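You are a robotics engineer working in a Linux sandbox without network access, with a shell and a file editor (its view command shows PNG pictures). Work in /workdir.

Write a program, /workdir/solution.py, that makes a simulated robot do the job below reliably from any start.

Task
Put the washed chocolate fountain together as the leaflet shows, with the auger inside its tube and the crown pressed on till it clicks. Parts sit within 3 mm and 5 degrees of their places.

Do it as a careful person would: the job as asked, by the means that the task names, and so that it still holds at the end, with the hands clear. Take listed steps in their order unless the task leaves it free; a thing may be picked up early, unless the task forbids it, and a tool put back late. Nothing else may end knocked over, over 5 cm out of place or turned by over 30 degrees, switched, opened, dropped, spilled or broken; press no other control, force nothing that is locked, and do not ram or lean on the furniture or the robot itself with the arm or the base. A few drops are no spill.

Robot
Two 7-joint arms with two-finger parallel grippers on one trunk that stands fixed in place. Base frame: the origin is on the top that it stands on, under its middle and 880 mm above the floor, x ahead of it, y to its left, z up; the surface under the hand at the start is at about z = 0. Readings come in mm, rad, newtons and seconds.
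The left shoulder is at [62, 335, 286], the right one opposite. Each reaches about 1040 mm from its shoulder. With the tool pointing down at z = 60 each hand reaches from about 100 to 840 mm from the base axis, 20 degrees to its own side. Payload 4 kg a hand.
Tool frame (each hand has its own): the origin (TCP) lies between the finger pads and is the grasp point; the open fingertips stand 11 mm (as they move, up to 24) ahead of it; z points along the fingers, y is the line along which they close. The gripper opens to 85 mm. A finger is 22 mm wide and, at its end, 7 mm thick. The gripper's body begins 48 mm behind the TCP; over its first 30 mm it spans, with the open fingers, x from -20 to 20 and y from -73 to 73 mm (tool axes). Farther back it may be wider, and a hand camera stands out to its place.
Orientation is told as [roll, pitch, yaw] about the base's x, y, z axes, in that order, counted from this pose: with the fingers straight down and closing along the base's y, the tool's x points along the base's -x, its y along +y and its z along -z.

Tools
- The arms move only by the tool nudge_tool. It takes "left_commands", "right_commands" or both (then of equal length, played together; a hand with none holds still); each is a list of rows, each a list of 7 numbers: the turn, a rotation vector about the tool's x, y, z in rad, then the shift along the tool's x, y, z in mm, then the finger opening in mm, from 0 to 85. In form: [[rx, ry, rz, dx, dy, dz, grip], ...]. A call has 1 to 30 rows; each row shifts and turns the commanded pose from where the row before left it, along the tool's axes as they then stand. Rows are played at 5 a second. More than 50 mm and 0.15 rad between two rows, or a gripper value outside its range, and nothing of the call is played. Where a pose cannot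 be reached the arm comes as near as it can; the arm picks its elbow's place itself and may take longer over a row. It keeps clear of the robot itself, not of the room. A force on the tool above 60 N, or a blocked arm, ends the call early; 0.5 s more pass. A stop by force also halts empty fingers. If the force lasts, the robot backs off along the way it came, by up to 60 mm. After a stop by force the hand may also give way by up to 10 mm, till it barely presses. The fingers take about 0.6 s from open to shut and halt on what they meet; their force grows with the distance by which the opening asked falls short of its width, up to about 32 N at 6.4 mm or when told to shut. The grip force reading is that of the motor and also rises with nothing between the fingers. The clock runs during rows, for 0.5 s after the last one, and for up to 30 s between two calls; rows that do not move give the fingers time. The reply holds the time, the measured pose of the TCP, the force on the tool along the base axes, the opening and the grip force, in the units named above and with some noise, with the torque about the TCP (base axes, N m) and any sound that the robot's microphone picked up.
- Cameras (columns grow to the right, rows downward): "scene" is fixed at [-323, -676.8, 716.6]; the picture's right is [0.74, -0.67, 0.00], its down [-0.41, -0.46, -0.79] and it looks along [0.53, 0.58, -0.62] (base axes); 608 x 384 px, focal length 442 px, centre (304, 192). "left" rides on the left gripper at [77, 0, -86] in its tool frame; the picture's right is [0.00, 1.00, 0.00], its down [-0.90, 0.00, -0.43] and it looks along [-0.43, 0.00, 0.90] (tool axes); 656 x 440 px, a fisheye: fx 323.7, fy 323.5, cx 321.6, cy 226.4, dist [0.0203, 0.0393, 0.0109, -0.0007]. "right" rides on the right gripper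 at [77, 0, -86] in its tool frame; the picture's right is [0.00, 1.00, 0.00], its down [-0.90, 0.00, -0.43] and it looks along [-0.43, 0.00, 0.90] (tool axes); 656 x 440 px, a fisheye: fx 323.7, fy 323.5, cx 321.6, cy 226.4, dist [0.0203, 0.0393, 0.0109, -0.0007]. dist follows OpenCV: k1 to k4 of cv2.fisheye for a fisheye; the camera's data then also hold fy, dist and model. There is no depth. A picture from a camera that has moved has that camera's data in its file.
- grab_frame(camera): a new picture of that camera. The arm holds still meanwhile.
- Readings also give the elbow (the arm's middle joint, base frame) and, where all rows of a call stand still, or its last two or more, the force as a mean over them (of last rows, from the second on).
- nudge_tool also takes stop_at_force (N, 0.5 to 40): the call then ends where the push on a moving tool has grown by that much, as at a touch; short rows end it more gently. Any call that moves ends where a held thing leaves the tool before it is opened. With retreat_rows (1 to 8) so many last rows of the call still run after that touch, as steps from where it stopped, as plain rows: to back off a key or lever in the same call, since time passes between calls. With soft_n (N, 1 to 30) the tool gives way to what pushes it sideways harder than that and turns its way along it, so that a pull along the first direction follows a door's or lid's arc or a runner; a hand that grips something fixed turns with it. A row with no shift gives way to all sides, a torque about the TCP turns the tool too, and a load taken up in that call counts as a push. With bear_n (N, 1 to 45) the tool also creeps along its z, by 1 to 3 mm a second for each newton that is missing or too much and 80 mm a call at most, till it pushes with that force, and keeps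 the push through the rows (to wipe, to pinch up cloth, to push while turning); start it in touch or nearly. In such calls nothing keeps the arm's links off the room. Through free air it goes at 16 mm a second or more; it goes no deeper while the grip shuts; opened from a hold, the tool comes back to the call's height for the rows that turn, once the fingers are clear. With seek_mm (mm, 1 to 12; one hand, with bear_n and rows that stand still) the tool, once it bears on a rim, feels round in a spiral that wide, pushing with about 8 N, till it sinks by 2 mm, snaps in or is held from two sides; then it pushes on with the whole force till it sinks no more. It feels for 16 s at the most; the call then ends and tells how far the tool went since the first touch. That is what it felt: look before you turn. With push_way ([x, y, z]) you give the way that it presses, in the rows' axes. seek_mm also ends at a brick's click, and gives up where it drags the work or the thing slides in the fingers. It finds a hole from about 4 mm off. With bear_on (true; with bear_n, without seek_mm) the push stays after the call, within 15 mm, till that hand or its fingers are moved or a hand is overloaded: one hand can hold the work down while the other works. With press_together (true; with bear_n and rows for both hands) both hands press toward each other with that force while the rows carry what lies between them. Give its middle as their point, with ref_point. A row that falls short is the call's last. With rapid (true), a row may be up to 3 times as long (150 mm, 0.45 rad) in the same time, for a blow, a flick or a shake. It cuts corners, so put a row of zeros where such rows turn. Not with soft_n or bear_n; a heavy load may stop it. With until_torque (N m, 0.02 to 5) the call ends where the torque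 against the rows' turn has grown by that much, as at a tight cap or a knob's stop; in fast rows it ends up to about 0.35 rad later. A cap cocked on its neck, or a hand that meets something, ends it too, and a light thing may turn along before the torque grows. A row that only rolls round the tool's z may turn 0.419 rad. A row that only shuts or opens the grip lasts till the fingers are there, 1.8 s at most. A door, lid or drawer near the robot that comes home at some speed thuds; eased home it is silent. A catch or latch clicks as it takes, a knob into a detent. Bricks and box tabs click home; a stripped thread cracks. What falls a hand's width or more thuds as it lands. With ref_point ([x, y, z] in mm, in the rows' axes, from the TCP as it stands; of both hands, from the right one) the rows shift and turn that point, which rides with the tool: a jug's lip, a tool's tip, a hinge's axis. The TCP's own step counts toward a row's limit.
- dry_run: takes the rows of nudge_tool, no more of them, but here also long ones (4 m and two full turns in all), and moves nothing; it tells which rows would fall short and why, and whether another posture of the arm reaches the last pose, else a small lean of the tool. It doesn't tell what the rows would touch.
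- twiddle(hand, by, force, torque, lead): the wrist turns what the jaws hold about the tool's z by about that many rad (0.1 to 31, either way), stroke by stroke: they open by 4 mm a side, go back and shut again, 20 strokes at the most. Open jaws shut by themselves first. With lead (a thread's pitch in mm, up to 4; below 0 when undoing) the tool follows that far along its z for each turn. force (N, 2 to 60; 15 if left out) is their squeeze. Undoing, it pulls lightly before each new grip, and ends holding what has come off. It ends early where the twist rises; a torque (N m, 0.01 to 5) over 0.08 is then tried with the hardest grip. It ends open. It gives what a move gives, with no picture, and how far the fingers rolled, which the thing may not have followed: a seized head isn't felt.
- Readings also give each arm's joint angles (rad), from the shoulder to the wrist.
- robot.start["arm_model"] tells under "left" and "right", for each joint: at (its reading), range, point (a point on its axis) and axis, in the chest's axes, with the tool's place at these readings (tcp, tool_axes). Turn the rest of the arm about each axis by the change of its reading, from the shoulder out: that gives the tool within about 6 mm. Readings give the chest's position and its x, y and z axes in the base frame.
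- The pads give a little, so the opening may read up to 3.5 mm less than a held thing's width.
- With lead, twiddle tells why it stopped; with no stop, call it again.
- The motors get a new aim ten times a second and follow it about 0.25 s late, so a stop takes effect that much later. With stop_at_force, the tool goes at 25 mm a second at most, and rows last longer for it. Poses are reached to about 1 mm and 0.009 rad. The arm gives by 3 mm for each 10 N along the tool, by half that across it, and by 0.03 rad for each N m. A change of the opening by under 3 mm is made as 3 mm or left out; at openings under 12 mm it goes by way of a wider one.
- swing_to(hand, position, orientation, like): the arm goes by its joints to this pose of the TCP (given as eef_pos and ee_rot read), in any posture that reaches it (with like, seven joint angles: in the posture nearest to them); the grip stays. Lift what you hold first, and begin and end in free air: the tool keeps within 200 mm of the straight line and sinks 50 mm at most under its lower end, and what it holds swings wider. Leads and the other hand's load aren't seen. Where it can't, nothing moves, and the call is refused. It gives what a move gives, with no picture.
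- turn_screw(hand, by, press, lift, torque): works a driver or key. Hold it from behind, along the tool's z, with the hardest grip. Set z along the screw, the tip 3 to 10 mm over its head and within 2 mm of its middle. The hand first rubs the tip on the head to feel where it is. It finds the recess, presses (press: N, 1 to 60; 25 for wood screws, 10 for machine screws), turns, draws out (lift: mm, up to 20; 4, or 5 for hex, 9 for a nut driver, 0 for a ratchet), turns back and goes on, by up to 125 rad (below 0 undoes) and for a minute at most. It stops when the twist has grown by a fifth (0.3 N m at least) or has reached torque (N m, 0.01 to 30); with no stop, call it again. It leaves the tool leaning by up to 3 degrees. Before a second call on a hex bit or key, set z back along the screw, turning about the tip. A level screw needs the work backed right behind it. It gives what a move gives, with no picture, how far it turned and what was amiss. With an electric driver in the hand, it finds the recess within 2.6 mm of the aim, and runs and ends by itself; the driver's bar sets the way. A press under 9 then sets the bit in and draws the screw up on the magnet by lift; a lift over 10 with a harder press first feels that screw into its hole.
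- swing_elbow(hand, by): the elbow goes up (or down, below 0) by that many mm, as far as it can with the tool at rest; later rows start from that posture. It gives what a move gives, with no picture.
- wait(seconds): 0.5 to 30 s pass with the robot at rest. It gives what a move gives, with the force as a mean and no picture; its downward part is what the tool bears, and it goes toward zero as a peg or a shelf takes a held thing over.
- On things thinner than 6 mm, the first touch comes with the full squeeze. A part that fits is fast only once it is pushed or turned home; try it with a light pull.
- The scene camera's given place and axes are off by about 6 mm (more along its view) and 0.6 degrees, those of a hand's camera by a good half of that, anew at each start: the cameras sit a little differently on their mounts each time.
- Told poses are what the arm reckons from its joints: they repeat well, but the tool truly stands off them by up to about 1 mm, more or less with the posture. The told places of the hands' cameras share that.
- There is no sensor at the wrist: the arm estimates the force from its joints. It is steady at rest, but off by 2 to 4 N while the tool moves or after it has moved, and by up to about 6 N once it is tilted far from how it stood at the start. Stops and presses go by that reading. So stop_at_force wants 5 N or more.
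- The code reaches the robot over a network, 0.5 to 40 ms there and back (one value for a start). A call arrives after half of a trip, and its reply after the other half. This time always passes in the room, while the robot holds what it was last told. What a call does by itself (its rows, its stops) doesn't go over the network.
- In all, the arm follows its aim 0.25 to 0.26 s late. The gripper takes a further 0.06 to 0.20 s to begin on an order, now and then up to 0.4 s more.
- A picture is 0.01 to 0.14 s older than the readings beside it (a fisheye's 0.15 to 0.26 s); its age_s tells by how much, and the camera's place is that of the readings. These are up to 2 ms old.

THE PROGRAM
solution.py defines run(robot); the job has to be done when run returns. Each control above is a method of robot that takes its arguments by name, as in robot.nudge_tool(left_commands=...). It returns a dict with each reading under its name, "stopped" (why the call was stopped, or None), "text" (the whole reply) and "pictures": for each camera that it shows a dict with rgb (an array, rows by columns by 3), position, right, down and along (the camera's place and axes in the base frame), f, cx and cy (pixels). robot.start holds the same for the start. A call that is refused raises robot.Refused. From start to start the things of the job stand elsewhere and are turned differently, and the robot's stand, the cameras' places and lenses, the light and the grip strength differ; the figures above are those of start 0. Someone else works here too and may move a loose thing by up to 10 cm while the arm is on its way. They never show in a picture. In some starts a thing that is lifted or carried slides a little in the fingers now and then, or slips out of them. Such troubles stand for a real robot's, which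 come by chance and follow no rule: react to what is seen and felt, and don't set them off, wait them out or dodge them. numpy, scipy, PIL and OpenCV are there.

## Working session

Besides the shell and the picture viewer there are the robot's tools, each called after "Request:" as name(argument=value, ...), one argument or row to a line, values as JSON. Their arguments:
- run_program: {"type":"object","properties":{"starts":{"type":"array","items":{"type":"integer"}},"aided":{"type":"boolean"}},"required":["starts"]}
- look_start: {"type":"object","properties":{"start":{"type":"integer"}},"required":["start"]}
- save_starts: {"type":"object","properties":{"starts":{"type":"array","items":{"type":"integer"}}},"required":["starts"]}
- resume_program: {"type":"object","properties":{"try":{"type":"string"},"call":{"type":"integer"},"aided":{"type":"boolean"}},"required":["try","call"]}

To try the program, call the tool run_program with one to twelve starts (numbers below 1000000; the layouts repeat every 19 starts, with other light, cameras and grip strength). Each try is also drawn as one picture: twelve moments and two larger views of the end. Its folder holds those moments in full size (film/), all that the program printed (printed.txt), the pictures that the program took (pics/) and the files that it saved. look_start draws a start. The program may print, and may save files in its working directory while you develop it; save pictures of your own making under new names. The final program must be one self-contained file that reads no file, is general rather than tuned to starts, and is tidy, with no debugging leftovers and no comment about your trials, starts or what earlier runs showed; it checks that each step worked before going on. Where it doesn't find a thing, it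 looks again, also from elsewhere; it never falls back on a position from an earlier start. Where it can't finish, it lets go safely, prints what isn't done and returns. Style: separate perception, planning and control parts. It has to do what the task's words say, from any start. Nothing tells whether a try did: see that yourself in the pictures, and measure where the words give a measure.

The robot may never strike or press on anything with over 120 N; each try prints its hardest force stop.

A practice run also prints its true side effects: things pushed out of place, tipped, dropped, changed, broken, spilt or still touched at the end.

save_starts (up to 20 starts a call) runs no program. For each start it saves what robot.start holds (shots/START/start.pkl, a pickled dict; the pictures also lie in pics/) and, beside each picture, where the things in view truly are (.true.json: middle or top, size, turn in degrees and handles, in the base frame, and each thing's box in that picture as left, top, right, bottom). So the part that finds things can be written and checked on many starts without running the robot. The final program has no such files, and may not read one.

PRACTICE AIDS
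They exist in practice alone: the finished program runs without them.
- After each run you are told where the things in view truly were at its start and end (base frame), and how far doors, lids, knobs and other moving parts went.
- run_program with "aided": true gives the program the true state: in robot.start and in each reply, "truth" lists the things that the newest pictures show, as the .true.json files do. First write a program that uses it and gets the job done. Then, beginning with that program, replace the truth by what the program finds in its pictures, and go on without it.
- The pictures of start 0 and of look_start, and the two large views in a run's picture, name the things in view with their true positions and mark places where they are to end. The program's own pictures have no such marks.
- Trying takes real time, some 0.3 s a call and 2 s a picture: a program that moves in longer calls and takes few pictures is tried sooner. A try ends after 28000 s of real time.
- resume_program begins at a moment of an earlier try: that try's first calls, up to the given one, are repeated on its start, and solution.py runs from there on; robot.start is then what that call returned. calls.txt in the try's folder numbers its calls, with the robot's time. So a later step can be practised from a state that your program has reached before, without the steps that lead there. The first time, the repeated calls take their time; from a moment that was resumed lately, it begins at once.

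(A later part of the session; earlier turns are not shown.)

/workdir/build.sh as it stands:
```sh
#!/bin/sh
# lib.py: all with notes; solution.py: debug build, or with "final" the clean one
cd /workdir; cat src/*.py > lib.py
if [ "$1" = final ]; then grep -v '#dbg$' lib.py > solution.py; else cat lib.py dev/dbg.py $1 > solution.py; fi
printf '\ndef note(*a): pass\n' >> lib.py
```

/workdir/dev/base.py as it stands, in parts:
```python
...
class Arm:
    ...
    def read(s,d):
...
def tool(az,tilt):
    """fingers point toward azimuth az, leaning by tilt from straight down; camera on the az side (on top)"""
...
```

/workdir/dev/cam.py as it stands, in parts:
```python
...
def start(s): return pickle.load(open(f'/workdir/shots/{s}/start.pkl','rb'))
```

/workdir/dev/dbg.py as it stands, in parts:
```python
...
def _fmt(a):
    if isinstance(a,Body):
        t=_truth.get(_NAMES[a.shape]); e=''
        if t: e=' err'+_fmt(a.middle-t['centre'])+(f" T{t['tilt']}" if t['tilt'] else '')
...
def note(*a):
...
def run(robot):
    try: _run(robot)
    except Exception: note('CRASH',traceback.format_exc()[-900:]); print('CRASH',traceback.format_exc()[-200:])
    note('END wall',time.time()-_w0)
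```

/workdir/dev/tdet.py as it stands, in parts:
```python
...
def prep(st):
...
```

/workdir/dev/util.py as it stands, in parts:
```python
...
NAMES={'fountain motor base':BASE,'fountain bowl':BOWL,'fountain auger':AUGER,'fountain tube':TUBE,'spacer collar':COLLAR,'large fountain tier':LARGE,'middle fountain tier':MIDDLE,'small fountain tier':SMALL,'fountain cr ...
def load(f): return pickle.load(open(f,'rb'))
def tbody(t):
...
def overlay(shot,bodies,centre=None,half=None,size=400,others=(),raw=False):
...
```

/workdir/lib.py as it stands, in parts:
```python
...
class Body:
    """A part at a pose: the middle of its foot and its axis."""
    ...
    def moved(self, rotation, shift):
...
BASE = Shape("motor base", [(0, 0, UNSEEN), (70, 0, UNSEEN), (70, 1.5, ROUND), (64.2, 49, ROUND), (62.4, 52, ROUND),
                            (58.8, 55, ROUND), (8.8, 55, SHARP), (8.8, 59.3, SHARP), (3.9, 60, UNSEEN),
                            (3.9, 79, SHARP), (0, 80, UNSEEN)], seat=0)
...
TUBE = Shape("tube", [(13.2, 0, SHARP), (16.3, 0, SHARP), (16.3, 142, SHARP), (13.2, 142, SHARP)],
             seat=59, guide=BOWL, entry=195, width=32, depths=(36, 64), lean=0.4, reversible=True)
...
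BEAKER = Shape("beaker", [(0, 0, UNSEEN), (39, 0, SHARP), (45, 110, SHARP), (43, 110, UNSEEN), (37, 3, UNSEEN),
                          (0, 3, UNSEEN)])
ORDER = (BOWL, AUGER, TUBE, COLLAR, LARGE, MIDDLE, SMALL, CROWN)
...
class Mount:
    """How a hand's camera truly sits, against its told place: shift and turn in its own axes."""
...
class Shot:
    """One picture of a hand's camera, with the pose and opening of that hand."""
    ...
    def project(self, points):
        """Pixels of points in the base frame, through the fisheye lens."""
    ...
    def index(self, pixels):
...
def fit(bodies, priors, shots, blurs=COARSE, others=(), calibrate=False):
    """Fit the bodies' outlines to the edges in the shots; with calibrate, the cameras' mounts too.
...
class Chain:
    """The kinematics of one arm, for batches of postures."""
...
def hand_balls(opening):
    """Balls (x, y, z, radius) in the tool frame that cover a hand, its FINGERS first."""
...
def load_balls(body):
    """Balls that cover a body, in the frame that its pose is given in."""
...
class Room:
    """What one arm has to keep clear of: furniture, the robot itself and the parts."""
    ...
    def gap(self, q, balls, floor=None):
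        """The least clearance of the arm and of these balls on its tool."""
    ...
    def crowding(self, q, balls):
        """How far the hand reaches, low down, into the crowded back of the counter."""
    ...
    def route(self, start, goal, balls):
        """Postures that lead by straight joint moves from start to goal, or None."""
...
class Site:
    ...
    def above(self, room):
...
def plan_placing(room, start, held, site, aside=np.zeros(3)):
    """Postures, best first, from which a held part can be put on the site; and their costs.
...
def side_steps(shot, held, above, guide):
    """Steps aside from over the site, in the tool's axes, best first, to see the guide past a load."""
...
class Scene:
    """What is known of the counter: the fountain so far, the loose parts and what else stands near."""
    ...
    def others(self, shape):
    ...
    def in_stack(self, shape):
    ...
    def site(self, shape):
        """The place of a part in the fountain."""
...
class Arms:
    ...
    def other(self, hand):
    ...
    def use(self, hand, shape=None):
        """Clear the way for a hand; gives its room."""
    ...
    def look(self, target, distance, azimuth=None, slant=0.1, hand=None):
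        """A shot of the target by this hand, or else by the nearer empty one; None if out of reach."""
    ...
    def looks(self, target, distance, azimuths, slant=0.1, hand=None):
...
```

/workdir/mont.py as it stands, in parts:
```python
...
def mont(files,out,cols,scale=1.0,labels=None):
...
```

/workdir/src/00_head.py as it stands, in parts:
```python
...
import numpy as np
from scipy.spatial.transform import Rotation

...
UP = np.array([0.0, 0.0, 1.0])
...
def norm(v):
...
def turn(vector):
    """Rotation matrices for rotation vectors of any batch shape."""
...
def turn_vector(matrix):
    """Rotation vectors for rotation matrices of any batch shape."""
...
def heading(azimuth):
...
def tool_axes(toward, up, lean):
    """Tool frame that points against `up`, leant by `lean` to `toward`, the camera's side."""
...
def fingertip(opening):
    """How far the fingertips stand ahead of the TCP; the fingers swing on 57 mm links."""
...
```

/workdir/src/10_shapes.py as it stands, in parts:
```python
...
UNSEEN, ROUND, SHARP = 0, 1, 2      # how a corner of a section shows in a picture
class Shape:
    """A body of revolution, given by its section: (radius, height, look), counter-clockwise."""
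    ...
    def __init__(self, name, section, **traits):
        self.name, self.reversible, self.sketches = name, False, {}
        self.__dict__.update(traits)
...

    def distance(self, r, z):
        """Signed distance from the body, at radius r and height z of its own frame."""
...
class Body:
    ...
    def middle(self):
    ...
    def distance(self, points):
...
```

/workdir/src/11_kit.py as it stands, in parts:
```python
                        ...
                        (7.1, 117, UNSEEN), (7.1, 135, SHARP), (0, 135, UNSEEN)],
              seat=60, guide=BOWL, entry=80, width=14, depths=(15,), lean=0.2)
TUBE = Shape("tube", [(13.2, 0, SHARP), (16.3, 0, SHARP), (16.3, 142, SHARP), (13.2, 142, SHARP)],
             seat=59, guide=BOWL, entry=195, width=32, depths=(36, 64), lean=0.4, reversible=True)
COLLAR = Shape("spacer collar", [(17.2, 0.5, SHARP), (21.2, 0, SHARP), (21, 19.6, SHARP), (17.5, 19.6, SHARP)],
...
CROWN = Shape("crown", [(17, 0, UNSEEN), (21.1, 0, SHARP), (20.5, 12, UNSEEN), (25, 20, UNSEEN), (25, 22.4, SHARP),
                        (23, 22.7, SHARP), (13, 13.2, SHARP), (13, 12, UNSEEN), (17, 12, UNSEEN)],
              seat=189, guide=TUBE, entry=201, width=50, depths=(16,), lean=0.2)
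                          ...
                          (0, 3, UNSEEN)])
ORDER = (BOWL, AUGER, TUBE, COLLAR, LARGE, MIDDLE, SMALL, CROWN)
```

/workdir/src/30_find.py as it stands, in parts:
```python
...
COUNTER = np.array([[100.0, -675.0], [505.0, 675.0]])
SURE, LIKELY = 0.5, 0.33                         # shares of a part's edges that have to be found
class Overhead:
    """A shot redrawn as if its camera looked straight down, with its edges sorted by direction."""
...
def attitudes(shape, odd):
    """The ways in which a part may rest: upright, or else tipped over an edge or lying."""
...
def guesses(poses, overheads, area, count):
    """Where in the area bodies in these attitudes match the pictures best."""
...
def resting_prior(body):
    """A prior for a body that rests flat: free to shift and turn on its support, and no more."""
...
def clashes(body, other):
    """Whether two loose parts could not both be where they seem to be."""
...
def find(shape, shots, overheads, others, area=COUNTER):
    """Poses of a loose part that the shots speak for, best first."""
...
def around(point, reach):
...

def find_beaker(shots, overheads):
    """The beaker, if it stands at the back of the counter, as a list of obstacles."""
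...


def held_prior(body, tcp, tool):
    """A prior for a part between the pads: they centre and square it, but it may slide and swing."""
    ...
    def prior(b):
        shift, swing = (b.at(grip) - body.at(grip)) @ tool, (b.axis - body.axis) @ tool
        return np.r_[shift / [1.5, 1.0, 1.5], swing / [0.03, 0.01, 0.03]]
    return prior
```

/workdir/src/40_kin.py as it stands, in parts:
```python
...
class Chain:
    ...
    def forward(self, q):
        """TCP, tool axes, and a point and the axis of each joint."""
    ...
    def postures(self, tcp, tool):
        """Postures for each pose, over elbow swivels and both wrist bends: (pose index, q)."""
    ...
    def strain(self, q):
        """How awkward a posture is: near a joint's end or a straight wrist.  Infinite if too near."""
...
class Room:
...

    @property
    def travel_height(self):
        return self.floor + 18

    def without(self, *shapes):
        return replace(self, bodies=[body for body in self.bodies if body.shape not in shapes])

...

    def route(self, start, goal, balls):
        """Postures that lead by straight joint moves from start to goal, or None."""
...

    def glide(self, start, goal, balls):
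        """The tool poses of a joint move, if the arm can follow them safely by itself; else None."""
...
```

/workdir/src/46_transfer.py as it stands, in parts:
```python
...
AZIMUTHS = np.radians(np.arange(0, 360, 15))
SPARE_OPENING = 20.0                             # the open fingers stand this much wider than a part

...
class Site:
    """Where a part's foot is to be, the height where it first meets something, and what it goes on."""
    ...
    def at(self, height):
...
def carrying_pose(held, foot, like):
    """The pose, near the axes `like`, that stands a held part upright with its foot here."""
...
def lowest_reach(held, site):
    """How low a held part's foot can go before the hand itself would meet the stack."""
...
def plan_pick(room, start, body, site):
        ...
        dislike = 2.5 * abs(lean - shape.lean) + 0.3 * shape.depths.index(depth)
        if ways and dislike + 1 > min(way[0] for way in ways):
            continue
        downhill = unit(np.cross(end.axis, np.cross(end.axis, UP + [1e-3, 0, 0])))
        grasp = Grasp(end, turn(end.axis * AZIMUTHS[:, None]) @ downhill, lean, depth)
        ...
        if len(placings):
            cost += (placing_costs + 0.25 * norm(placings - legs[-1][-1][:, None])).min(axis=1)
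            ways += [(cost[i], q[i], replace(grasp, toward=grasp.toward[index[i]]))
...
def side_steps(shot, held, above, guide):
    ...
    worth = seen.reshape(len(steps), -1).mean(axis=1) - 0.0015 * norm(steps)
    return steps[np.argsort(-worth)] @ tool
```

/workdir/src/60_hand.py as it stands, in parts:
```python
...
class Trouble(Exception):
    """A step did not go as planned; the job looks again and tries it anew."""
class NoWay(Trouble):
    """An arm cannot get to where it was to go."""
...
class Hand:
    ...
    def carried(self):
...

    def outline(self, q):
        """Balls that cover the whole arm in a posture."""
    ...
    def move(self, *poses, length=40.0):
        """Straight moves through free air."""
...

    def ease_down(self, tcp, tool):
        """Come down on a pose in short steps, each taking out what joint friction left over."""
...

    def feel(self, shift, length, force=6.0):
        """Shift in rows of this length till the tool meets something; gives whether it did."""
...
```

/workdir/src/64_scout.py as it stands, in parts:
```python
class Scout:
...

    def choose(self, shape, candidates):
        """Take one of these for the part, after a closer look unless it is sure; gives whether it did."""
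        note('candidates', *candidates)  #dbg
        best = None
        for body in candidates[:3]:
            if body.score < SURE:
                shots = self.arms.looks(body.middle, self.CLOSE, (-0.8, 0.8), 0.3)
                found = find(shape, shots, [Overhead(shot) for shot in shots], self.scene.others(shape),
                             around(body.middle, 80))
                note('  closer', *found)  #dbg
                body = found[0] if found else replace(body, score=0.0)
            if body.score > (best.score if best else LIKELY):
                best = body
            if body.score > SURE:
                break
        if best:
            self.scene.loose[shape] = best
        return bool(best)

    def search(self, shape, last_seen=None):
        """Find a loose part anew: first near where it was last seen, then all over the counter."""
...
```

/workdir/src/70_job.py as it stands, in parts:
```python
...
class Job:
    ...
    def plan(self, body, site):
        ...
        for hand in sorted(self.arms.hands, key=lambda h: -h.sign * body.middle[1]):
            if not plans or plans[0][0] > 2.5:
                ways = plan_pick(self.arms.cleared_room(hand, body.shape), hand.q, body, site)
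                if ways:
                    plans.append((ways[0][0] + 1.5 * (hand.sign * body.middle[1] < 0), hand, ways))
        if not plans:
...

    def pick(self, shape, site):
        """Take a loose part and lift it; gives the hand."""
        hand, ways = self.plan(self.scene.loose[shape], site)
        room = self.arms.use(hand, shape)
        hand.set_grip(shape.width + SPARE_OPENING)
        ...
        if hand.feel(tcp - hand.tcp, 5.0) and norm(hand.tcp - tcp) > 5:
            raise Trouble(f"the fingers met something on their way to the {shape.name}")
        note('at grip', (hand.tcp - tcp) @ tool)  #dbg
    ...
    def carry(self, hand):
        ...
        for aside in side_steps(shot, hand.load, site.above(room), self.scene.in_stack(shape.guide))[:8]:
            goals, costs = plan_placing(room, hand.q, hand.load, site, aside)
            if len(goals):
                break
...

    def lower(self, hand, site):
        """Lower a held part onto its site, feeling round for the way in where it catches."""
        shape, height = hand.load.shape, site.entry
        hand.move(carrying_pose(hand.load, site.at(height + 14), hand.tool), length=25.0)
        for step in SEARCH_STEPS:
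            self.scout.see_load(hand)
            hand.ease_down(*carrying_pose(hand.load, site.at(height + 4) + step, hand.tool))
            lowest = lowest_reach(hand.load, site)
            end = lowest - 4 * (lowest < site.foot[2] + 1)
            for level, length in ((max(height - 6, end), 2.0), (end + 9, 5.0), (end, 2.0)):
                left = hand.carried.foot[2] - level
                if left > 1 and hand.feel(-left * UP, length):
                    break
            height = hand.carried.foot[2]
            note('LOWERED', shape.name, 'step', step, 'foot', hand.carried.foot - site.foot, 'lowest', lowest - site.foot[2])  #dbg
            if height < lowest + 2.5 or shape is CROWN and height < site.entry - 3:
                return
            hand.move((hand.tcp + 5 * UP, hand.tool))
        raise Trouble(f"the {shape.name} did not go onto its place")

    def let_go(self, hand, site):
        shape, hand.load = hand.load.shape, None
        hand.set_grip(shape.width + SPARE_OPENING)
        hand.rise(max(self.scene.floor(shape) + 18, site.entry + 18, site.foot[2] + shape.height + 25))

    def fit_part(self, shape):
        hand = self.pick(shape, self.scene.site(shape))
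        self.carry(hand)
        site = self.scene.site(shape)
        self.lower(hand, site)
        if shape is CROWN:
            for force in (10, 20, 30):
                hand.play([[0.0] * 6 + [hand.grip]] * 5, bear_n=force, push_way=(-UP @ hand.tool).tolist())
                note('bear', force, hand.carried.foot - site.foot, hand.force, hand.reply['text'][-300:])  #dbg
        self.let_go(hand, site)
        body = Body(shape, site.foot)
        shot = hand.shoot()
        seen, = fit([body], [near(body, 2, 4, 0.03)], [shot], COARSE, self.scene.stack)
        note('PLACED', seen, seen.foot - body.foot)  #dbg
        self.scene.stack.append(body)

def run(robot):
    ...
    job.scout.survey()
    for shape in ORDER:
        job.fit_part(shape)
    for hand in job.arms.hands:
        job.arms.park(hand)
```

```bash
cd /workdir; cat >> dev/util.py <<'EOF'
SH={s.name:s for s in (BASE,BEAKER,*ORDER)}
def chains(st):
    d=load(f'shots/{st%19}/start.pkl')
    return {s:Chain(d['arm_model'][s],np.array(d['chest position']),np.array(d['chest axes'])) for s in ('left','right')}
def rec(run,n):
    fs=sorted(glob.glob(f'runs/{run}/shot*.pkl')); p=load(fs[n-1] if n>0 else fs[n])
    m=Mount(); m.error=p['mount']; s=Shot(p['picture'],m,p['tcp'],p['tool'],p['opening']); s.rec=p; s.side=p['side']; s.q=p['q']
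    s.scene=[Body(SH[a],b,c) for a,b,c in p['scene'] if a in SH]; s.load=p['load'] and Body(SH[p['load'][0]],*p['load'][1:])
    s.body=lambda sh: next(b for b in s.scene if b.shape is sh)
    s.true=lambda sh: next((t for t in (p['truth'] or ()) if NAMES.get(t['name']) is sh),None)
    return s
EOF
cat > /tmp/t.py <<'EOF'
import sys; sys.path.insert(0,'/workdir/dev')
from util import *
for run,st,placed in (('011_start0',0,3),('011_start9',9,4)):
    s=rec(run,-1); ch=chains(st)[s.side]; sc=Scene(); sc.stack=s.scene[:placed]; sh=s.load.shape
    room=Room(ch,s.scene,[],90); site=sc.site(sh); print(sh.name,s.load.foot,s.load.axis,s.q)
    for a in list(side_steps(s,s.load,site.above(room),sc.in_stack(sh.guide))[:10])+[np.zeros(3)]:
        g,c=plan_placing(room,s.q,s.load,site,a); print(a,len(g),c[:2],g[:1])
    laden=np.vstack([hand_balls(sh.width),load_balls(s.load)])
    print('start gap',room.gap(s.q,laden),room.crowding(s.q,laden))
    if st==9:
        a=side_steps(s,s.load,site.above(room),sc.in_stack(sh.guide))[0]
        g,c=plan_placing(room,s.q,s.load,site,np.array([-46,0,-52.7])); print(g)
        for x in g:
            path=np.linspace(s.q,x,12); print(room.gap(path,laden).round(),room.crowding(path,laden).round(),room.route(s.q,x,laden))
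s=rec('011_start4',-1); t=rec('011_start4',-2)
mont([overlay(x,[x.body(TUBE)],size=656) for x in (t,s)]+[overlay(x,[x.load.moved(x.axes,x.tcp)],centre=x.tcp+x.axes[:,2]*30,half=45,size=440) for x in (rec('011_start10',-3),rec('011_start9',-12))],'v/a.png',2)
EOF
python /tmp/t.py
```

```text
tube [-102.42   -0.     78.12] [ 0.87  0.   -0.49] [-1.63  0.37  0.01  2.29 -0.41  1.   -0.84]
[-118.15    0.   -208.9 ] 0 [] []
[-102.32  120.   -180.92] 0 [] []
[-102.32 -120.   -180.92] 0 [] []
[-40.5   47.5  -71.61] 0 [] []
[ -76.74   90.   -135.69] 0 [] []
[ -76.74  -90.   -135.69] 0 [] []
[ -59.07  207.85 -104.45] 0 [] []
[-40.5  -47.5  -71.61] 0 [] []
[ -88.61    0.   -156.68] 0 [] []
[ -59.07 -207.85 -104.45] 0 [] []
[0. 0. 0.] 5 [1.68 1.7 ] [[ 1.6   0.56 -0.    1.51  0.85  1.74 -2.28]]
start gap 17.730969644933307 0.0
spacer collar [-17.64  -0.    27.17] [ 0.75 -0.   -0.66] [-1.85  0.93 -1.07  2.12  0.12  1.03  2.06]
[-46.42   0.   -52.4 ] 9 [1.77 1.95] [[ 1.32  0.66 -0.62  1.62 -2.31 -1.76  0.46]]
[-40.2   35.   -45.38] 9 [1.74 1.89] [[ 1.3   0.7  -0.59  1.53 -2.26 -1.77  0.54]]
[-40.2  -35.   -45.38] 9 [1.75 1.97] [[ 1.3   0.61 -0.67  1.73 -2.34 -1.74  0.39]]
[-31.5   82.27 -35.56] 7 [1.76 1.84] [[ 1.27  0.75 -0.55  1.4  -2.2  -1.77  0.65]]
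[-54.55  47.5  -61.58] 8 [1.88 1.94] [[ 1.35  0.73 -0.56  1.44 -2.26 -1.8   0.56]]
[-62.99   0.   -71.11] 6 [1.93 2.05] [[ 1.39  0.68 -0.6   1.56 -2.33 -1.79  0.45]]
[-54.55 -47.5  -61.58] 7 [1.88 2.42] [[ 1.36  0.62 -0.66  1.72 -2.38 -1.76  0.35]]
[-31.5  -82.27 -35.56] 4 [2.36 2.36] [[ 1.29  0.64 -0.64  1.65 -2.49 -1.81  0.24]]
[-74.65  65.   -84.27] 6 [2.02 2.12] [[ 1.7   0.73 -0.    1.32 -2.5  -1.67  0.79]]
[-74.65 -65.   -84.27] 4 [2.54 2.68] [[ 1.74  0.67 -0.    1.43  0.45  1.76 -2.61]]
[0. 0. 0.] 12 [1.52 1.76] [[ 1.13  0.6  -0.68  1.75 -2.24 -1.68  0.5 ]]
start gap 18.2616271053278 0.0
[[ 1.32  0.66 -0.62  1.62 -2.31 -1.76  0.46]
 [ 1.71  0.57 -0.    1.63 -2.51 -1.55  0.69]
 [ 1.6   0.69 -0.    1.4  -2.6  -1.72  0.65]
 [ 1.73  0.83  0.5   1.18  0.23  1.8  -2.32]
 [ 1.3   0.76 -0.55  1.38 -2.38 -1.89  0.42]
 [ 1.71  0.57 -0.    1.63  0.63  1.55 -2.45]
 [ 1.6   0.69 -0.    1.4   0.55  1.72 -2.49]
 [ 1.49  0.8  -0.    1.17  0.47  1.88 -2.56]
 [ 1.49  0.8  -0.    1.17 -2.68 -1.88  0.58]]
[  18.    3.   29.  -32.  -80. -101.  -92.  -60.  -30.   19.   30.   41.] [ 0. 42. 36. 31. 27. 25. 23. 20. 13.  0.  0.  0.] None
[  18.   -6.    3.  -38.  -92. -118. -112.  -74.   -4.   71.   36.   27.] [ 0. 51. 62. 75. 84. 84. 72. 51. 23.  0.  0.  0.] None
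[  18.   -6.    3.  -70. -133. -165. -163. -125.  -51.   38.   53.   41.] [ 0. 52. 62. 74. 81. 79. 67. 46. 21.  0.  0.  0.] None
[ 18.  -6. -24. -36. -52. -62. -62. -62. -47.  13.  -2.  18.] [ 0.  0. 15. 32. 61. 78. 70. 60. 48. 20.  0.  0.] None
[  18.    2.   18.  -62. -119. -147. -144. -108.  -52.   -3.   48.   41.] [ 0. 43. 37. 32. 27. 25. 23. 21. 15.  2.  0.  0.] None
[ 18.  -3. -18. -26. -50. -57. -56. -40.   4.   6. -12.  27.] [ 0.  0.  4. 14. 33. 44. 35. 12.  0.  0.  0.  0.] None
[ 18.  -2. -16. -23. -50. -62. -62. -55. -25.  24. -12.  41.] [ 0.  0.  8. 19. 37. 47. 39. 31. 23.  3.  0.  0.] None
[ 18.  -0. -13. -20. -40. -62. -62. -62. -50.  -9.  -7.  41.] [ 0.  0. 10. 30. 51. 48. 42. 46. 39. 11.  0.  0.] None
[  18.   -0.   -2.  -97. -167. -204. -204. -166.  -91.   -9.   70.   41.] [ 0. 52. 62. 72. 77. 74. 62. 43. 22.  0.  0.  0.] None
```

View /workdir/v/a.png

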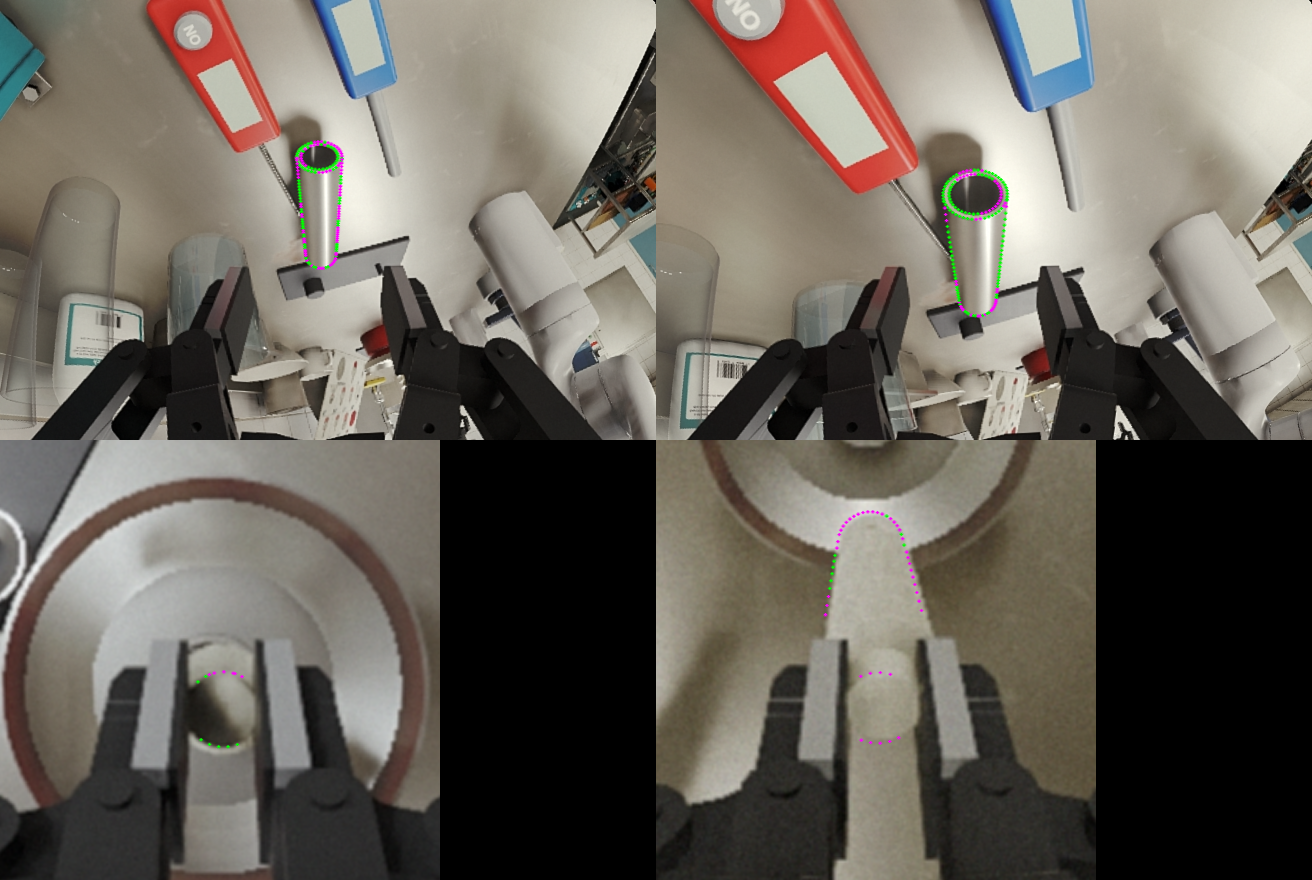

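```bash
cd /workdir; python - <<'EOF'
def sub(f,a,b,n=1):
    s=open(f).read(); assert a in s,(f,a); open(f,'w').write(s.replace(a,b) if n==0 else s.replace(a,b,n))
def between(f,a,b,new):
    s=open(f).read(); i=s.index(a); j=s.index(b,i) if b else len(s); open(f,'w').write(s[:i]+new+s[j:])
sub('src/00_head.py','from scipy.spatial','from scipy.sparse.csgraph import dijkstra\nfrom scipy.spatial')
between('src/40_kin.py','    def route(','    def glide(','''    def waypoints(self, start, goal, balls):
        """Free postures that a way from start to goal might lead through."""
        random = np.random.default_rng(0)
        places = random.uniform([140, -620, self.floor + 40], [330, 620, 400], (120, 3))
        tools = tool_axes(heading(random.uniform(0, 2 * np.pi, 120)), UP, random.uniform(0, 0.9, 120))
        between = start + (goal - start) * np.clip(random.uniform(-0.2, 1.2, (900, 1)), 0, 1)
        between += random.normal(0, 1, (900, 7)) * random.choice([0.12, 0.3, 0.55], (900, 1))
        q = np.vstack([self.chain.postures(places, tools)[1], between[self.chain.strain(between) < np.inf]])
        q = q[(self.gap(q, balls) > 24) & (self.crowding(q, balls) < 1) & (self.chain.forward(q)[1][:, 2, 2] < -0.1)]
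        return q[np.argsort((norm(q - start) + norm(q - goal)) * random.uniform(1, 1.5, len(q)))[:350]]

    def route(self, start, goal, balls):
        """Postures that lead by straight joint moves from start to goal, or None."""
        passable = self.passable(start, goal, balls)

        def clear(a, b):
            shares = np.linspace(0, 1, 3 + int(np.abs(b - a).sum(axis=-1).max() / 0.2))[1:-1, None, None]
            return passable(a + (b - a) * shares).all(axis=0)

        if clear(start[None], goal[None])[0]:
            return [goal]
        nodes = np.vstack([start, goal, self.waypoints(start, goal, balls)])
        lengths = norm(nodes[:, None] - nodes)
        costs = 0.5 + lengths + 0.15 * lengths ** 2
        for end in (0, 1):
            nearest = np.argsort(lengths[end])[1:60]
            blocked = ~np.isin(np.arange(len(nodes)), nearest[clear(nodes[[end]], nodes[nearest])])
            costs[end, blocked] = costs[blocked, end] = np.inf
        for _ in range(120):
            following = dijkstra(costs, indices=1, return_predecessors=True)[1]
            if following[0] < 0:
                return None
            path = [0]
            while path[-1] != 1:
                path.append(following[path[-1]])
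            a, b = np.array([path[:-1], path[1:]])
            blocked = ~clear(nodes[a], nodes[b])
            if not blocked.any():
                return list(nodes[b])
            costs[a[blocked], b[blocked]] = costs[b[blocked], a[blocked]] = np.inf
        return None

''')
f='src/46_transfer.py'
sub(f,'SPARE_OPENING = 20.0','SPARE_OPENING = 15.0')
sub(f,'''        if ways and dislike + 1 > min(way[0] for way in ways):
            continue
''','''        if lean in shape.blind_leans or ways and dislike + 1 > min(way[0] for way in ways):
            continue
''')
sub(f,'placing_costs + 0.25 *','placing_costs + 0.3 *')
sub(f,'''    return steps[np.argsort(-worth)] @ tool''','''    return steps[np.argsort(-worth)] @ tool


def free_spots(shot, bodies, near_to):
    """Bare places on the counter that this shot shows, where a part could be stood; best first."""
    spots = np.array([(x, y, 0.0) for x in range(170, 341, 15) for y in range(-480, 481, 15)])
    patch = np.vstack([r * heading(AZIMUTHS) for r in (4, 9, 14, 19, 24, 29)])
    where = shot.index(shot.project(spots[:, None] + patch))
    grey = cv2.GaussianBlur(shot.rgb.mean(axis=2), (0, 0), 1.2)[where] / shot.brightness
    unevenness = np.ptp(grey, axis=1) / grey.mean(axis=1)
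    room = np.minimum.reduce([body.distance(spots + z * UP) for body in bodies for z in (10, 80)])
    bare = shot.free[where].all(axis=1) & (np.abs(np.log(grey.mean(axis=1))) < 0.5) & (unevenness < 0.35) & (room > 50)
    cost = 8 * unevenness - 0.02 * np.minimum(room, 110) + 0.003 * norm(spots - near_to) + 0.01 * np.abs(spots[:, 0] - 290)
    chosen = []
    for spot in spots[bare][np.argsort(cost[bare])]:
        if all(norm(spot - other) > 50 for other in chosen):
            chosen.append(spot)
    return chosen''')
sub('src/10_shapes.py','self.name, self.reversible, self.sketches = name, False, {}','self.name, self.reversible, self.blind_leans, self.sketches = name, False, (), {}')
sub('src/11_kit.py','depths=(15,), lean=0.2)','depths=(15,), lean=0.1, blind_leans=(0.6,))')
sub('src/11_kit.py','depths=(36, 64), lean=0.4','depths=(36, 64), lean=0.3')
sub('src/11_kit.py','ORDER = (','''SNAG = Shape("something", [(0, 0, UNSEEN), (5, 0, UNSEEN), (5, 10, UNSEEN), (0, 10, UNSEEN)])
ORDER = (''')
between('src/30_find.py','def find_beaker','def held_prior','''def find_beaker(shots, overheads, others):
    """The beaker, if it stands at the back of the counter, as a list of obstacles."""
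    rough = guesses(attitudes(BEAKER, False)[:1], overheads, COUNTER + [[250, 0], [0, 0]], 4)
    found = [fit([body], [resting_prior(body)], shots)[0] for body in rough
             if not any(clashes(body, other) for other in others)]
    return [body for body in sorted(found, key=lambda b: -b.score)[:1] if body.score > 0.19]


''')
sub('src/30_find.py','swing / [0.03, 0.01, 0.03]','swing / [0.04, 0.01, 0.04]')
f='src/64_scout.py'
sub(f,'find_beaker(shots, overheads)','find_beaker(shots, overheads, self.scene.bodies)')
between(f,'    def choose(','    def search(','''    def choose(self, shape, candidates):
        """Take one of these for the part, after a closer look if in doubt; gives whether it did."""
        note('candidates', *candidates[:3])  #dbg
        rivals = [body for body in candidates[:3] if body.score > max(0.2, 0.68 * candidates[0].score)]
        if rivals and rivals[0].score > (SURE if rivals[1:] else LIKELY + 0.05):
            self.scene.loose[shape] = rivals[0]
            return True
        found = []
        for body in rivals:
            if all(other.score < SURE and norm(other.middle - body.middle) > 40 for other in found):
                shots = self.arms.looks(body.middle, self.CLOSE, (-0.8, 0.8), 0.3)
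                found += find(shape, shots, [Overhead(shot) for shot in shots], self.scene.others(shape),
                              around(body.middle, 80))[:1]
                note('  closer', *found)  #dbg
        found = [body for body in found if body.score > LIKELY]
        if found:
            self.scene.loose[shape] = max(found, key=lambda b: b.score)
        return bool(found)

''')
between('src/60_hand.py','    def ease_down(','    def feel(','''    def shift(self, by):
        self.move((self.tcp + by, self.tool), length=25.0)

    def ease_down(self, tcp, tool):
        """Come down on a pose in short steps, averaging out how far the arm strays from its aim."""
        self.move((tcp + 6 * UP, tool), length=20.0)
        for step, height in enumerate((6, 4, 2), start=2):
            miss, twist = tcp + height * UP - self.tcp, turn_vector(tool @ self.tool.T)
            self.move((self.tcp + miss / step - 2 * UP, turn(twist / step) @ self.tool))
        note('ease', self.tcp - tcp, np.degrees(turn_vector(self.tool @ tool.T)))  #dbg

''')
f='src/70_job.py'
sub(f,'''            if not plans or plans[0][0] > 2.5:''','''            if not plans or plans[0][0] > 1.8:''')
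sub(f,'1.5 * (hand.sign','0.6 * (hand.sign')
sub(f,'''            raise Trouble(f"the fingers met something on their way to the {shape.name}")''','''            self.scene.crockery += [Body(SNAG, pad[:3] - 9 * UP) for pad in hand.fingertips]
            raise Trouble(f"the fingers met something on their way to the {shape.name}")''')
sub('src/60_hand.py','''    def outline(self, q):''','''    @property
    def fingertips(self):
        half = self.opening / 2 + 4
        return self.tcp + np.array([[0, y, fingertip(self.opening) - 3] for y in (-half, half)]) @ self.tool.T

    def outline(self, q):''')
sub(f,'Body(SNAG, pad[:3] - 9 * UP) for pad in hand.fingertips','Body(SNAG, tip - 8 * UP) for tip in hand.fingertips')
sub(f,'[:8]:\n            goals, costs','[:40]:\n            goals, costs')
between(f,'    def lower(','    def let_go(','''    def lower(self, hand, site):
        """Lower a held part onto its site, feeling round for the way in where it catches."""
        shape, height = hand.load.shape, site.entry
        hand.move(carrying_pose(hand.load, site.at(height + 12), hand.tool), length=25.0)
        for count, step in enumerate(SEARCH_STEPS):
            if count % 4 == 0 or count == 1:
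                self.scout.see_load(hand)
                hand.ease_down(*carrying_pose(hand.load, site.at(height + 3) + step, hand.tool))
            else:
                hand.shift(step - SEARCH_STEPS[count - 1])
            lowest = lowest_reach(hand.load, site)
            end = lowest - 4 * (lowest < site.foot[2] + 1)
            for level, length in ((max(height - 6, end), 2.0), (end + 9, 5.0), (end, 2.0)):
                left = hand.carried.foot[2] - level
                if left > 1 and hand.feel(-left * UP, length):
                    break
            height = hand.carried.foot[2]
            note('LOWERED', shape.name, 'step', step, 'foot', hand.carried.foot - site.foot, 'lowest', lowest - site.foot[2])  #dbg
            if height < lowest + 2.5 or shape is CROWN and height < site.entry - 3:
                return
            hand.shift(4 * UP)
        raise Trouble(f"the {shape.name} did not go onto its place")

    def stand_up(self, shape):
        """Stand a loose part on a bare place of the counter."""
        body = self.scene.loose[shape]
        near_to = np.array([280.0, np.clip(body.middle[1], -280, 280), 0.0])
        spots = free_spots(self.arms.look(near_to, Scout.FAR), self.scene.bodies, near_to)
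        note('spots', *spots)  #dbg
        for spot in spots[:5]:
            site = Site(spot, 12.0, [])
            try:
                plan = self.plan(body, site)
                break
            except NoWay:
                continue
        else:
            raise NoWay(f"there is no place to stand the {shape.name}")
        hand = self.pick(shape, *plan)
        self.scout.see_load(hand)
        room = self.arms.use(hand)
        hand.travel(room, plan_placing(room, hand.q, hand.load, site)[0])
        self.scout.see_load(hand)
        hand.move(carrying_pose(hand.load, site.at(30), hand.tool), length=25.0)
        hand.ease_down(*carrying_pose(hand.load, site.at(site.entry), hand.tool))
        hand.feel(-(site.entry + 6) * UP, 2.0)
        self.scene.loose[shape] = Body(shape, hand.carried.foot)
        self.let_go(hand, site)

''')
sub(f,'''    def pick(self, shape, site):''','''    def pick(self, shape, hand, ways):''')
sub(f,'''        hand, ways = self.plan(self.scene.loose[shape], site)
''','')
sub(f,'''        hand = self.pick(shape, self.scene.site(shape))
''','''        for other in list(self.scene.loose.values()):
            if other.tilt > 1 and (other.shape is shape or self.scene.loose[shape].distance(other.at(np.linspace(0, other.shape.height, 20)[:, None])).min() < other.shape.radius + 4):
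                self.stand_up(other.shape)
        hand = self.pick(shape, *self.plan(self.scene.loose[shape], self.scene.site(shape)))
''')
sub(f,'''    for shape in ORDER:
        job.fit_part(shape)''','''    for shape in ORDER:
        for attempt in range(3):
            try:
                job.fit_part(shape)
                break
            except Trouble as trouble:
                note('TROUBLE', trouble)  #dbg
                if any(hand.load for hand in job.arms.hands) or attempt == 2:
                    raise
                for hand in job.arms.hands:
                    hand.rise(Room.ABOVE_ALL + 18)''')
sub('dev/dbg.py',"_NAMES[a.shape]","_NAMES.get(a.shape)")
sub('dev/dbg.py',"print('CRASH',traceback.format_exc()[-200:])","print('CRASH',traceback.format_exc().strip().split('\\n')[-1][-90:])")
sub('dev/tplan.py','+1.2*(','+0.6*(')
EOF
./build.sh; cat > /tmp/t.py <<'EOF'
import sys; sys.path.insert(0,'/workdir/dev')
from tdet import *
s=rec('011_start9',-1); ch=chains(9)[s.side]; sc=Scene(); sc.stack=s.scene[:4]; sh=s.load.shape
room=Room(ch,s.scene,[],90); site=sc.site(sh); laden=np.vstack([hand_balls(sh.width),load_balls(s.load)])
g,c=plan_placing(room,s.q,s.load,site,np.array([-46,0,-52.7]))
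for x in g[:4]:
    t=time.time(); r=room.route(s.q,x,laden); print(f'{time.time()-t:.1f}s',r and np.array(r).round(1).tolist())
ims=[]
for st in (12,0,8,4):
    S,M,T=prep(st); s=S[5] if st!=12 else S[4]; B=[tbody(t) for n,t in T.items() if n in NAMES]
    sp=free_spots(s,B,np.array([280,-280,0.])); print(st,[p[:2].tolist() for p in sp])
    im=overlay(s,[],size=656)
    for k,p in enumerate(sp[:5]):
        cv2.polylines(im,[s.project(p+16*heading(AZIMUTHS)).astype(np.int32)],True,(0,255,0)); cv2.putText(im,str(k),tuple(s.project(p).astype(int)+[-4,4]),0,0.4,(0,0,255))
    ims.append(im[:440])
mont(ims,'v/a.png',2,0.8)
EOF
python /tmp/t.py
```

```text
1.4s None
1.4s None
1.4s None
1.3s None
12 [[185.0, -345.0], [320.0, -480.0], [200.0, -480.0], [170.0, -405.0], [260.0, -480.0], [335.0, -300.0], [170.0, -285.0]]
0 [[185.0, -285.0], [335.0, 285.0], [215.0, -75.0], [185.0, 195.0], [230.0, 135.0], [320.0, -480.0], [170.0, -150.0], [170.0, 135.0], [170.0, 75.0], [170.0, 255.0]]
8 [[260.0, -240.0], [275.0, -450.0], [215.0, -270.0], [215.0, -150.0], [170.0, -120.0], [230.0, 0.0], [170.0, 210.0], [170.0, 150.0], [170.0, 285.0], [170.0, 75.0]]
4 [[335.0, -285.0], [335.0, -225.0], [290.0, -45.0], [335.0, -75.0], [185.0, -300.0], [275.0, -270.0], [215.0, -15.0], [185.0, 135.0], [170.0, 30.0]]
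```

View /workdir/v/a.png

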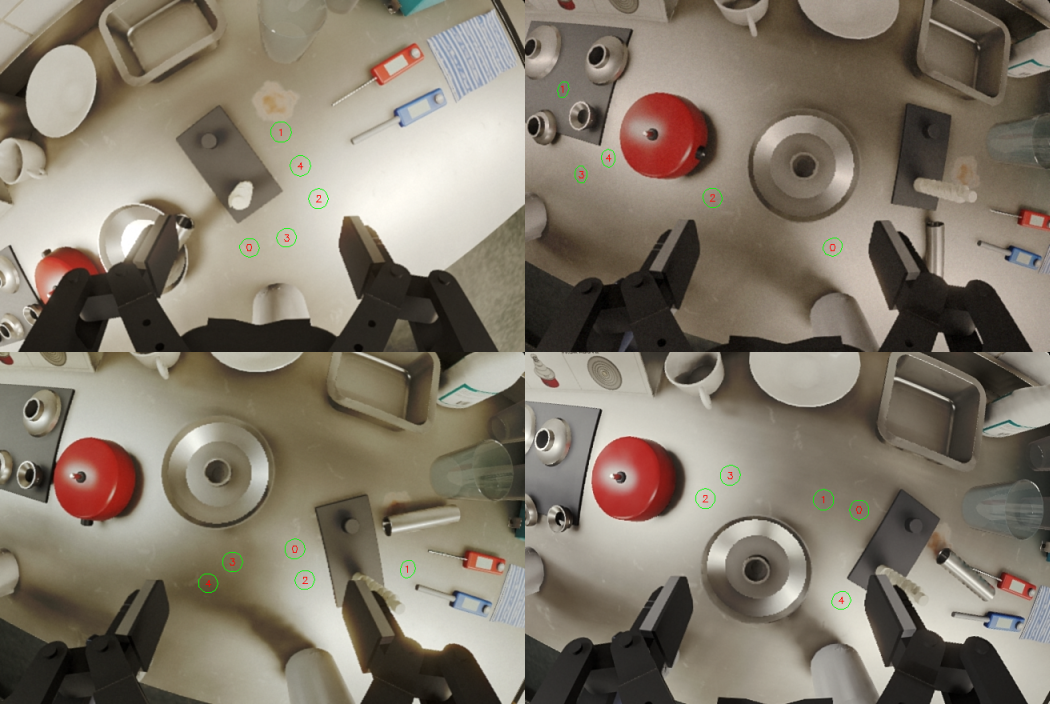

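```bash
cd /workdir; cat > /tmp/t.py <<'EOF'
import sys; sys.path.insert(0,'/workdir/dev')
from tdet import *
s=rec('011_start9',-1); ch=chains(9)[s.side]; sc=Scene(); sc.stack=s.scene[:4]; sh=s.load.shape
room=Room(ch,s.scene,[],90); site=sc.site(sh); laden=np.vstack([hand_balls(sh.width),load_balls(s.load)])
g,c=plan_placing(room,s.q,s.load,site,np.array([-46,0,-52.7]))
x=g[0]; W=room.waypoints(s.q,x,laden); print(len(W)); pa=room.passable(s.q,x,laden)
def clear(a,b):
    shares = np.linspace(0, 1, 3 + int(np.abs(b - a).sum(axis=-1).max() / 0.2))[1:-1, None, None]
    return pa(a + (b - a) * shares).all(axis=0)
for e in (s.q,x):
    n=np.argsort(norm(W-e))[:60]; c=clear(e[None],W[n]); print(c.sum(),norm(W[n]-e)[[0,10,30,59]]); print(W[n[c]][:3])
print(np.histogram(W[:,0],bins=np.arange(-3,3.1,.5))[0], (W[:,5]>0).sum())
r=np.random.default_rng(0); a,b=r.integers(0,len(W),(2,400)); L=norm(W[a]-W[b]); c=clear(W[a],W[b])
for lo in range(0,7): m=(L>=lo)&(L<lo+1); print(lo,m.sum(),c[m].sum())
EOF
python /tmp/t.py
```

```text
340
47 [0.19 0.3  0.61 0.93]
[[-1.94  0.98 -1.13  1.99  0.08  1.03  2.11]
 [-1.84  0.8  -1.05  2.09  0.02  0.99  1.95]
 [-1.73  0.79 -1.07  2.22  0.13  1.13  2.01]]
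53 [0.18 0.29 0.51 1.01]
[[ 1.35  0.67 -0.62  1.46 -2.32 -1.79  0.38]
 [ 1.35  0.75 -0.6   1.63 -2.2  -1.71  0.36]
 [ 1.23  0.66 -0.75  1.62 -2.2  -1.84  0.4 ]]
[ 0 24 48 35 23 25 24 64 83 13  1  0] 206
0 23 22
1 35 25
2 44 20
3 65 9
4 131 15
5 89 14
6 13 1
```

```bash
cd /workdir; cat > dev/ed.py <<'EOF'
def sub(f,a,b,n=1):
    f='/workdir/'+f; s=open(f).read(); assert a in s,(f,a); open(f,'w').write(s.replace(a,b) if n==0 else s.replace(a,b,n))
def between(f,a,b,new):
    f='/workdir/'+f; s=open(f).read(); i=s.index(a); j=s.index(b,i) if b else len(s); open(f,'w').write(s[:i]+new+s[j:])
EOF
PYTHONPATH=dev python - <<'EOF'
from ed import *
between('src/40_kin.py','        costs = 0.5 + lengths','    def glide(','''        costs = 0.3 + lengths + 0.6 * lengths ** 2
        for _ in range(120):
            following = dijkstra(costs, indices=1, return_predecessors=True)[1]
            if following[0] < 0:
                break
            path = [0]
            while path[-1] != 1:
                path.append(following[path[-1]])
            path = np.array(path)
            blocked = np.flatnonzero(~clear(nodes[path[:-1]], nodes[path[1:]]))
            if not len(blocked):
                way = [0]
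                while way[-1] < len(path) - 1:
                    ahead = clear(nodes[path[way[-1:]]], nodes[path[way[-1] + 1:]])
                    way.append(way[-1] + 1 + max(np.flatnonzero(ahead), default=0))
                return list(nodes[path[way[1:]]])
            for a, b in zip(path[blocked], path[blocked + 1]):
                alike = np.outer(lengths[a] < 0.3 * lengths[a, b], lengths[b] < 0.3 * lengths[a, b])
                costs += 2.0 * (alike | alike.T)
                costs[a, b] = costs[b, a] = np.inf
        return None

''')
EOF
./build.sh; cat > /tmp/t.py <<'EOF'
import sys; sys.path.insert(0,'/workdir/dev')
from tdet import *
s=rec('011_start9',-1); ch=chains(9)[s.side]; sc=Scene(); sc.stack=s.scene[:4]; sh=s.load.shape
room=Room(ch,s.scene,[],90); site=sc.site(sh); laden=np.vstack([hand_balls(sh.width),load_balls(s.load)])
g,c=plan_placing(room,s.q,s.load,site,np.array([-46,0,-52.7]))
for x in g[:6]:
    t=time.time(); r=room.route(s.q,x,laden); print(f'{time.time()-t:.1f}s',r and np.array(r).round(1).tolist())
EOF
python /tmp/t.py
```

```text
0.2s [[-1.7, 0.6, -1.3, 2.3, -0.3, 0.6, 1.8], [0.2, 0.2, -1.5, 2.4, -1.4, -1.1, 0.8], [1.3, 0.7, -0.6, 1.6, -2.3, -1.8, 0.5]]
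1.1s [[-0.8, -0.3, -1.0, 2.5, -1.0, 1.0, 2.0], [0.9, 0.0, 0.0, 2.1, -0.6, 0.5, 0.9], [1.3, 0.6, 0.0, 1.7, -2.0, -1.2, 0.6], [1.7, 0.6, -0.0, 1.6, -2.5, -1.6, 0.7]]
0.3s [[-0.8, -0.3, -1.0, 2.5, -1.0, 1.0, 2.0], [0.5, 0.3, -0.9, 2.2, -1.6, -1.1, 0.9], [1.6, 0.7, -0.0, 1.4, -2.6, -1.7, 0.6]]
0.9s [[-2.0, 0.4, -0.8, 1.9, -0.0, 1.1, 2.2], [-0.9, -0.2, 0.0, 1.8, -0.4, 1.6, 1.9], [0.0, -0.5, -0.2, 2.0, -0.4, 1.4, 0.9], [1.5, 0.5, 0.2, 1.7, -0.0, 1.5, -1.6], [1.7, 0.8, 0.5, 1.2, 0.2, 1.8, -2.3]]
0.5s [[-0.8, -0.3, -1.0, 2.5, -1.0, 1.0, 2.0], [-0.1, -0.3, -1.2, 2.2, -2.6, -1.1, 1.4], [1.3, 0.8, -0.5, 1.4, -2.4, -1.9, 0.4]]
0.8s [[-1.8, 0.4, -1.1, 2.0, 0.2, 1.0, 1.7], [-1.6, -0.2, -0.3, 1.8, -0.3, 0.8, 0.5], [-0.9, -0.4, -0.4, 1.8, -0.1, 1.6, -0.7], [1.3, -0.2, 0.0, 1.8, 0.2, 1.7, -2.3], [1.7, 0.6, -0.0, 1.6, 0.6, 1.6, -2.4]]
```

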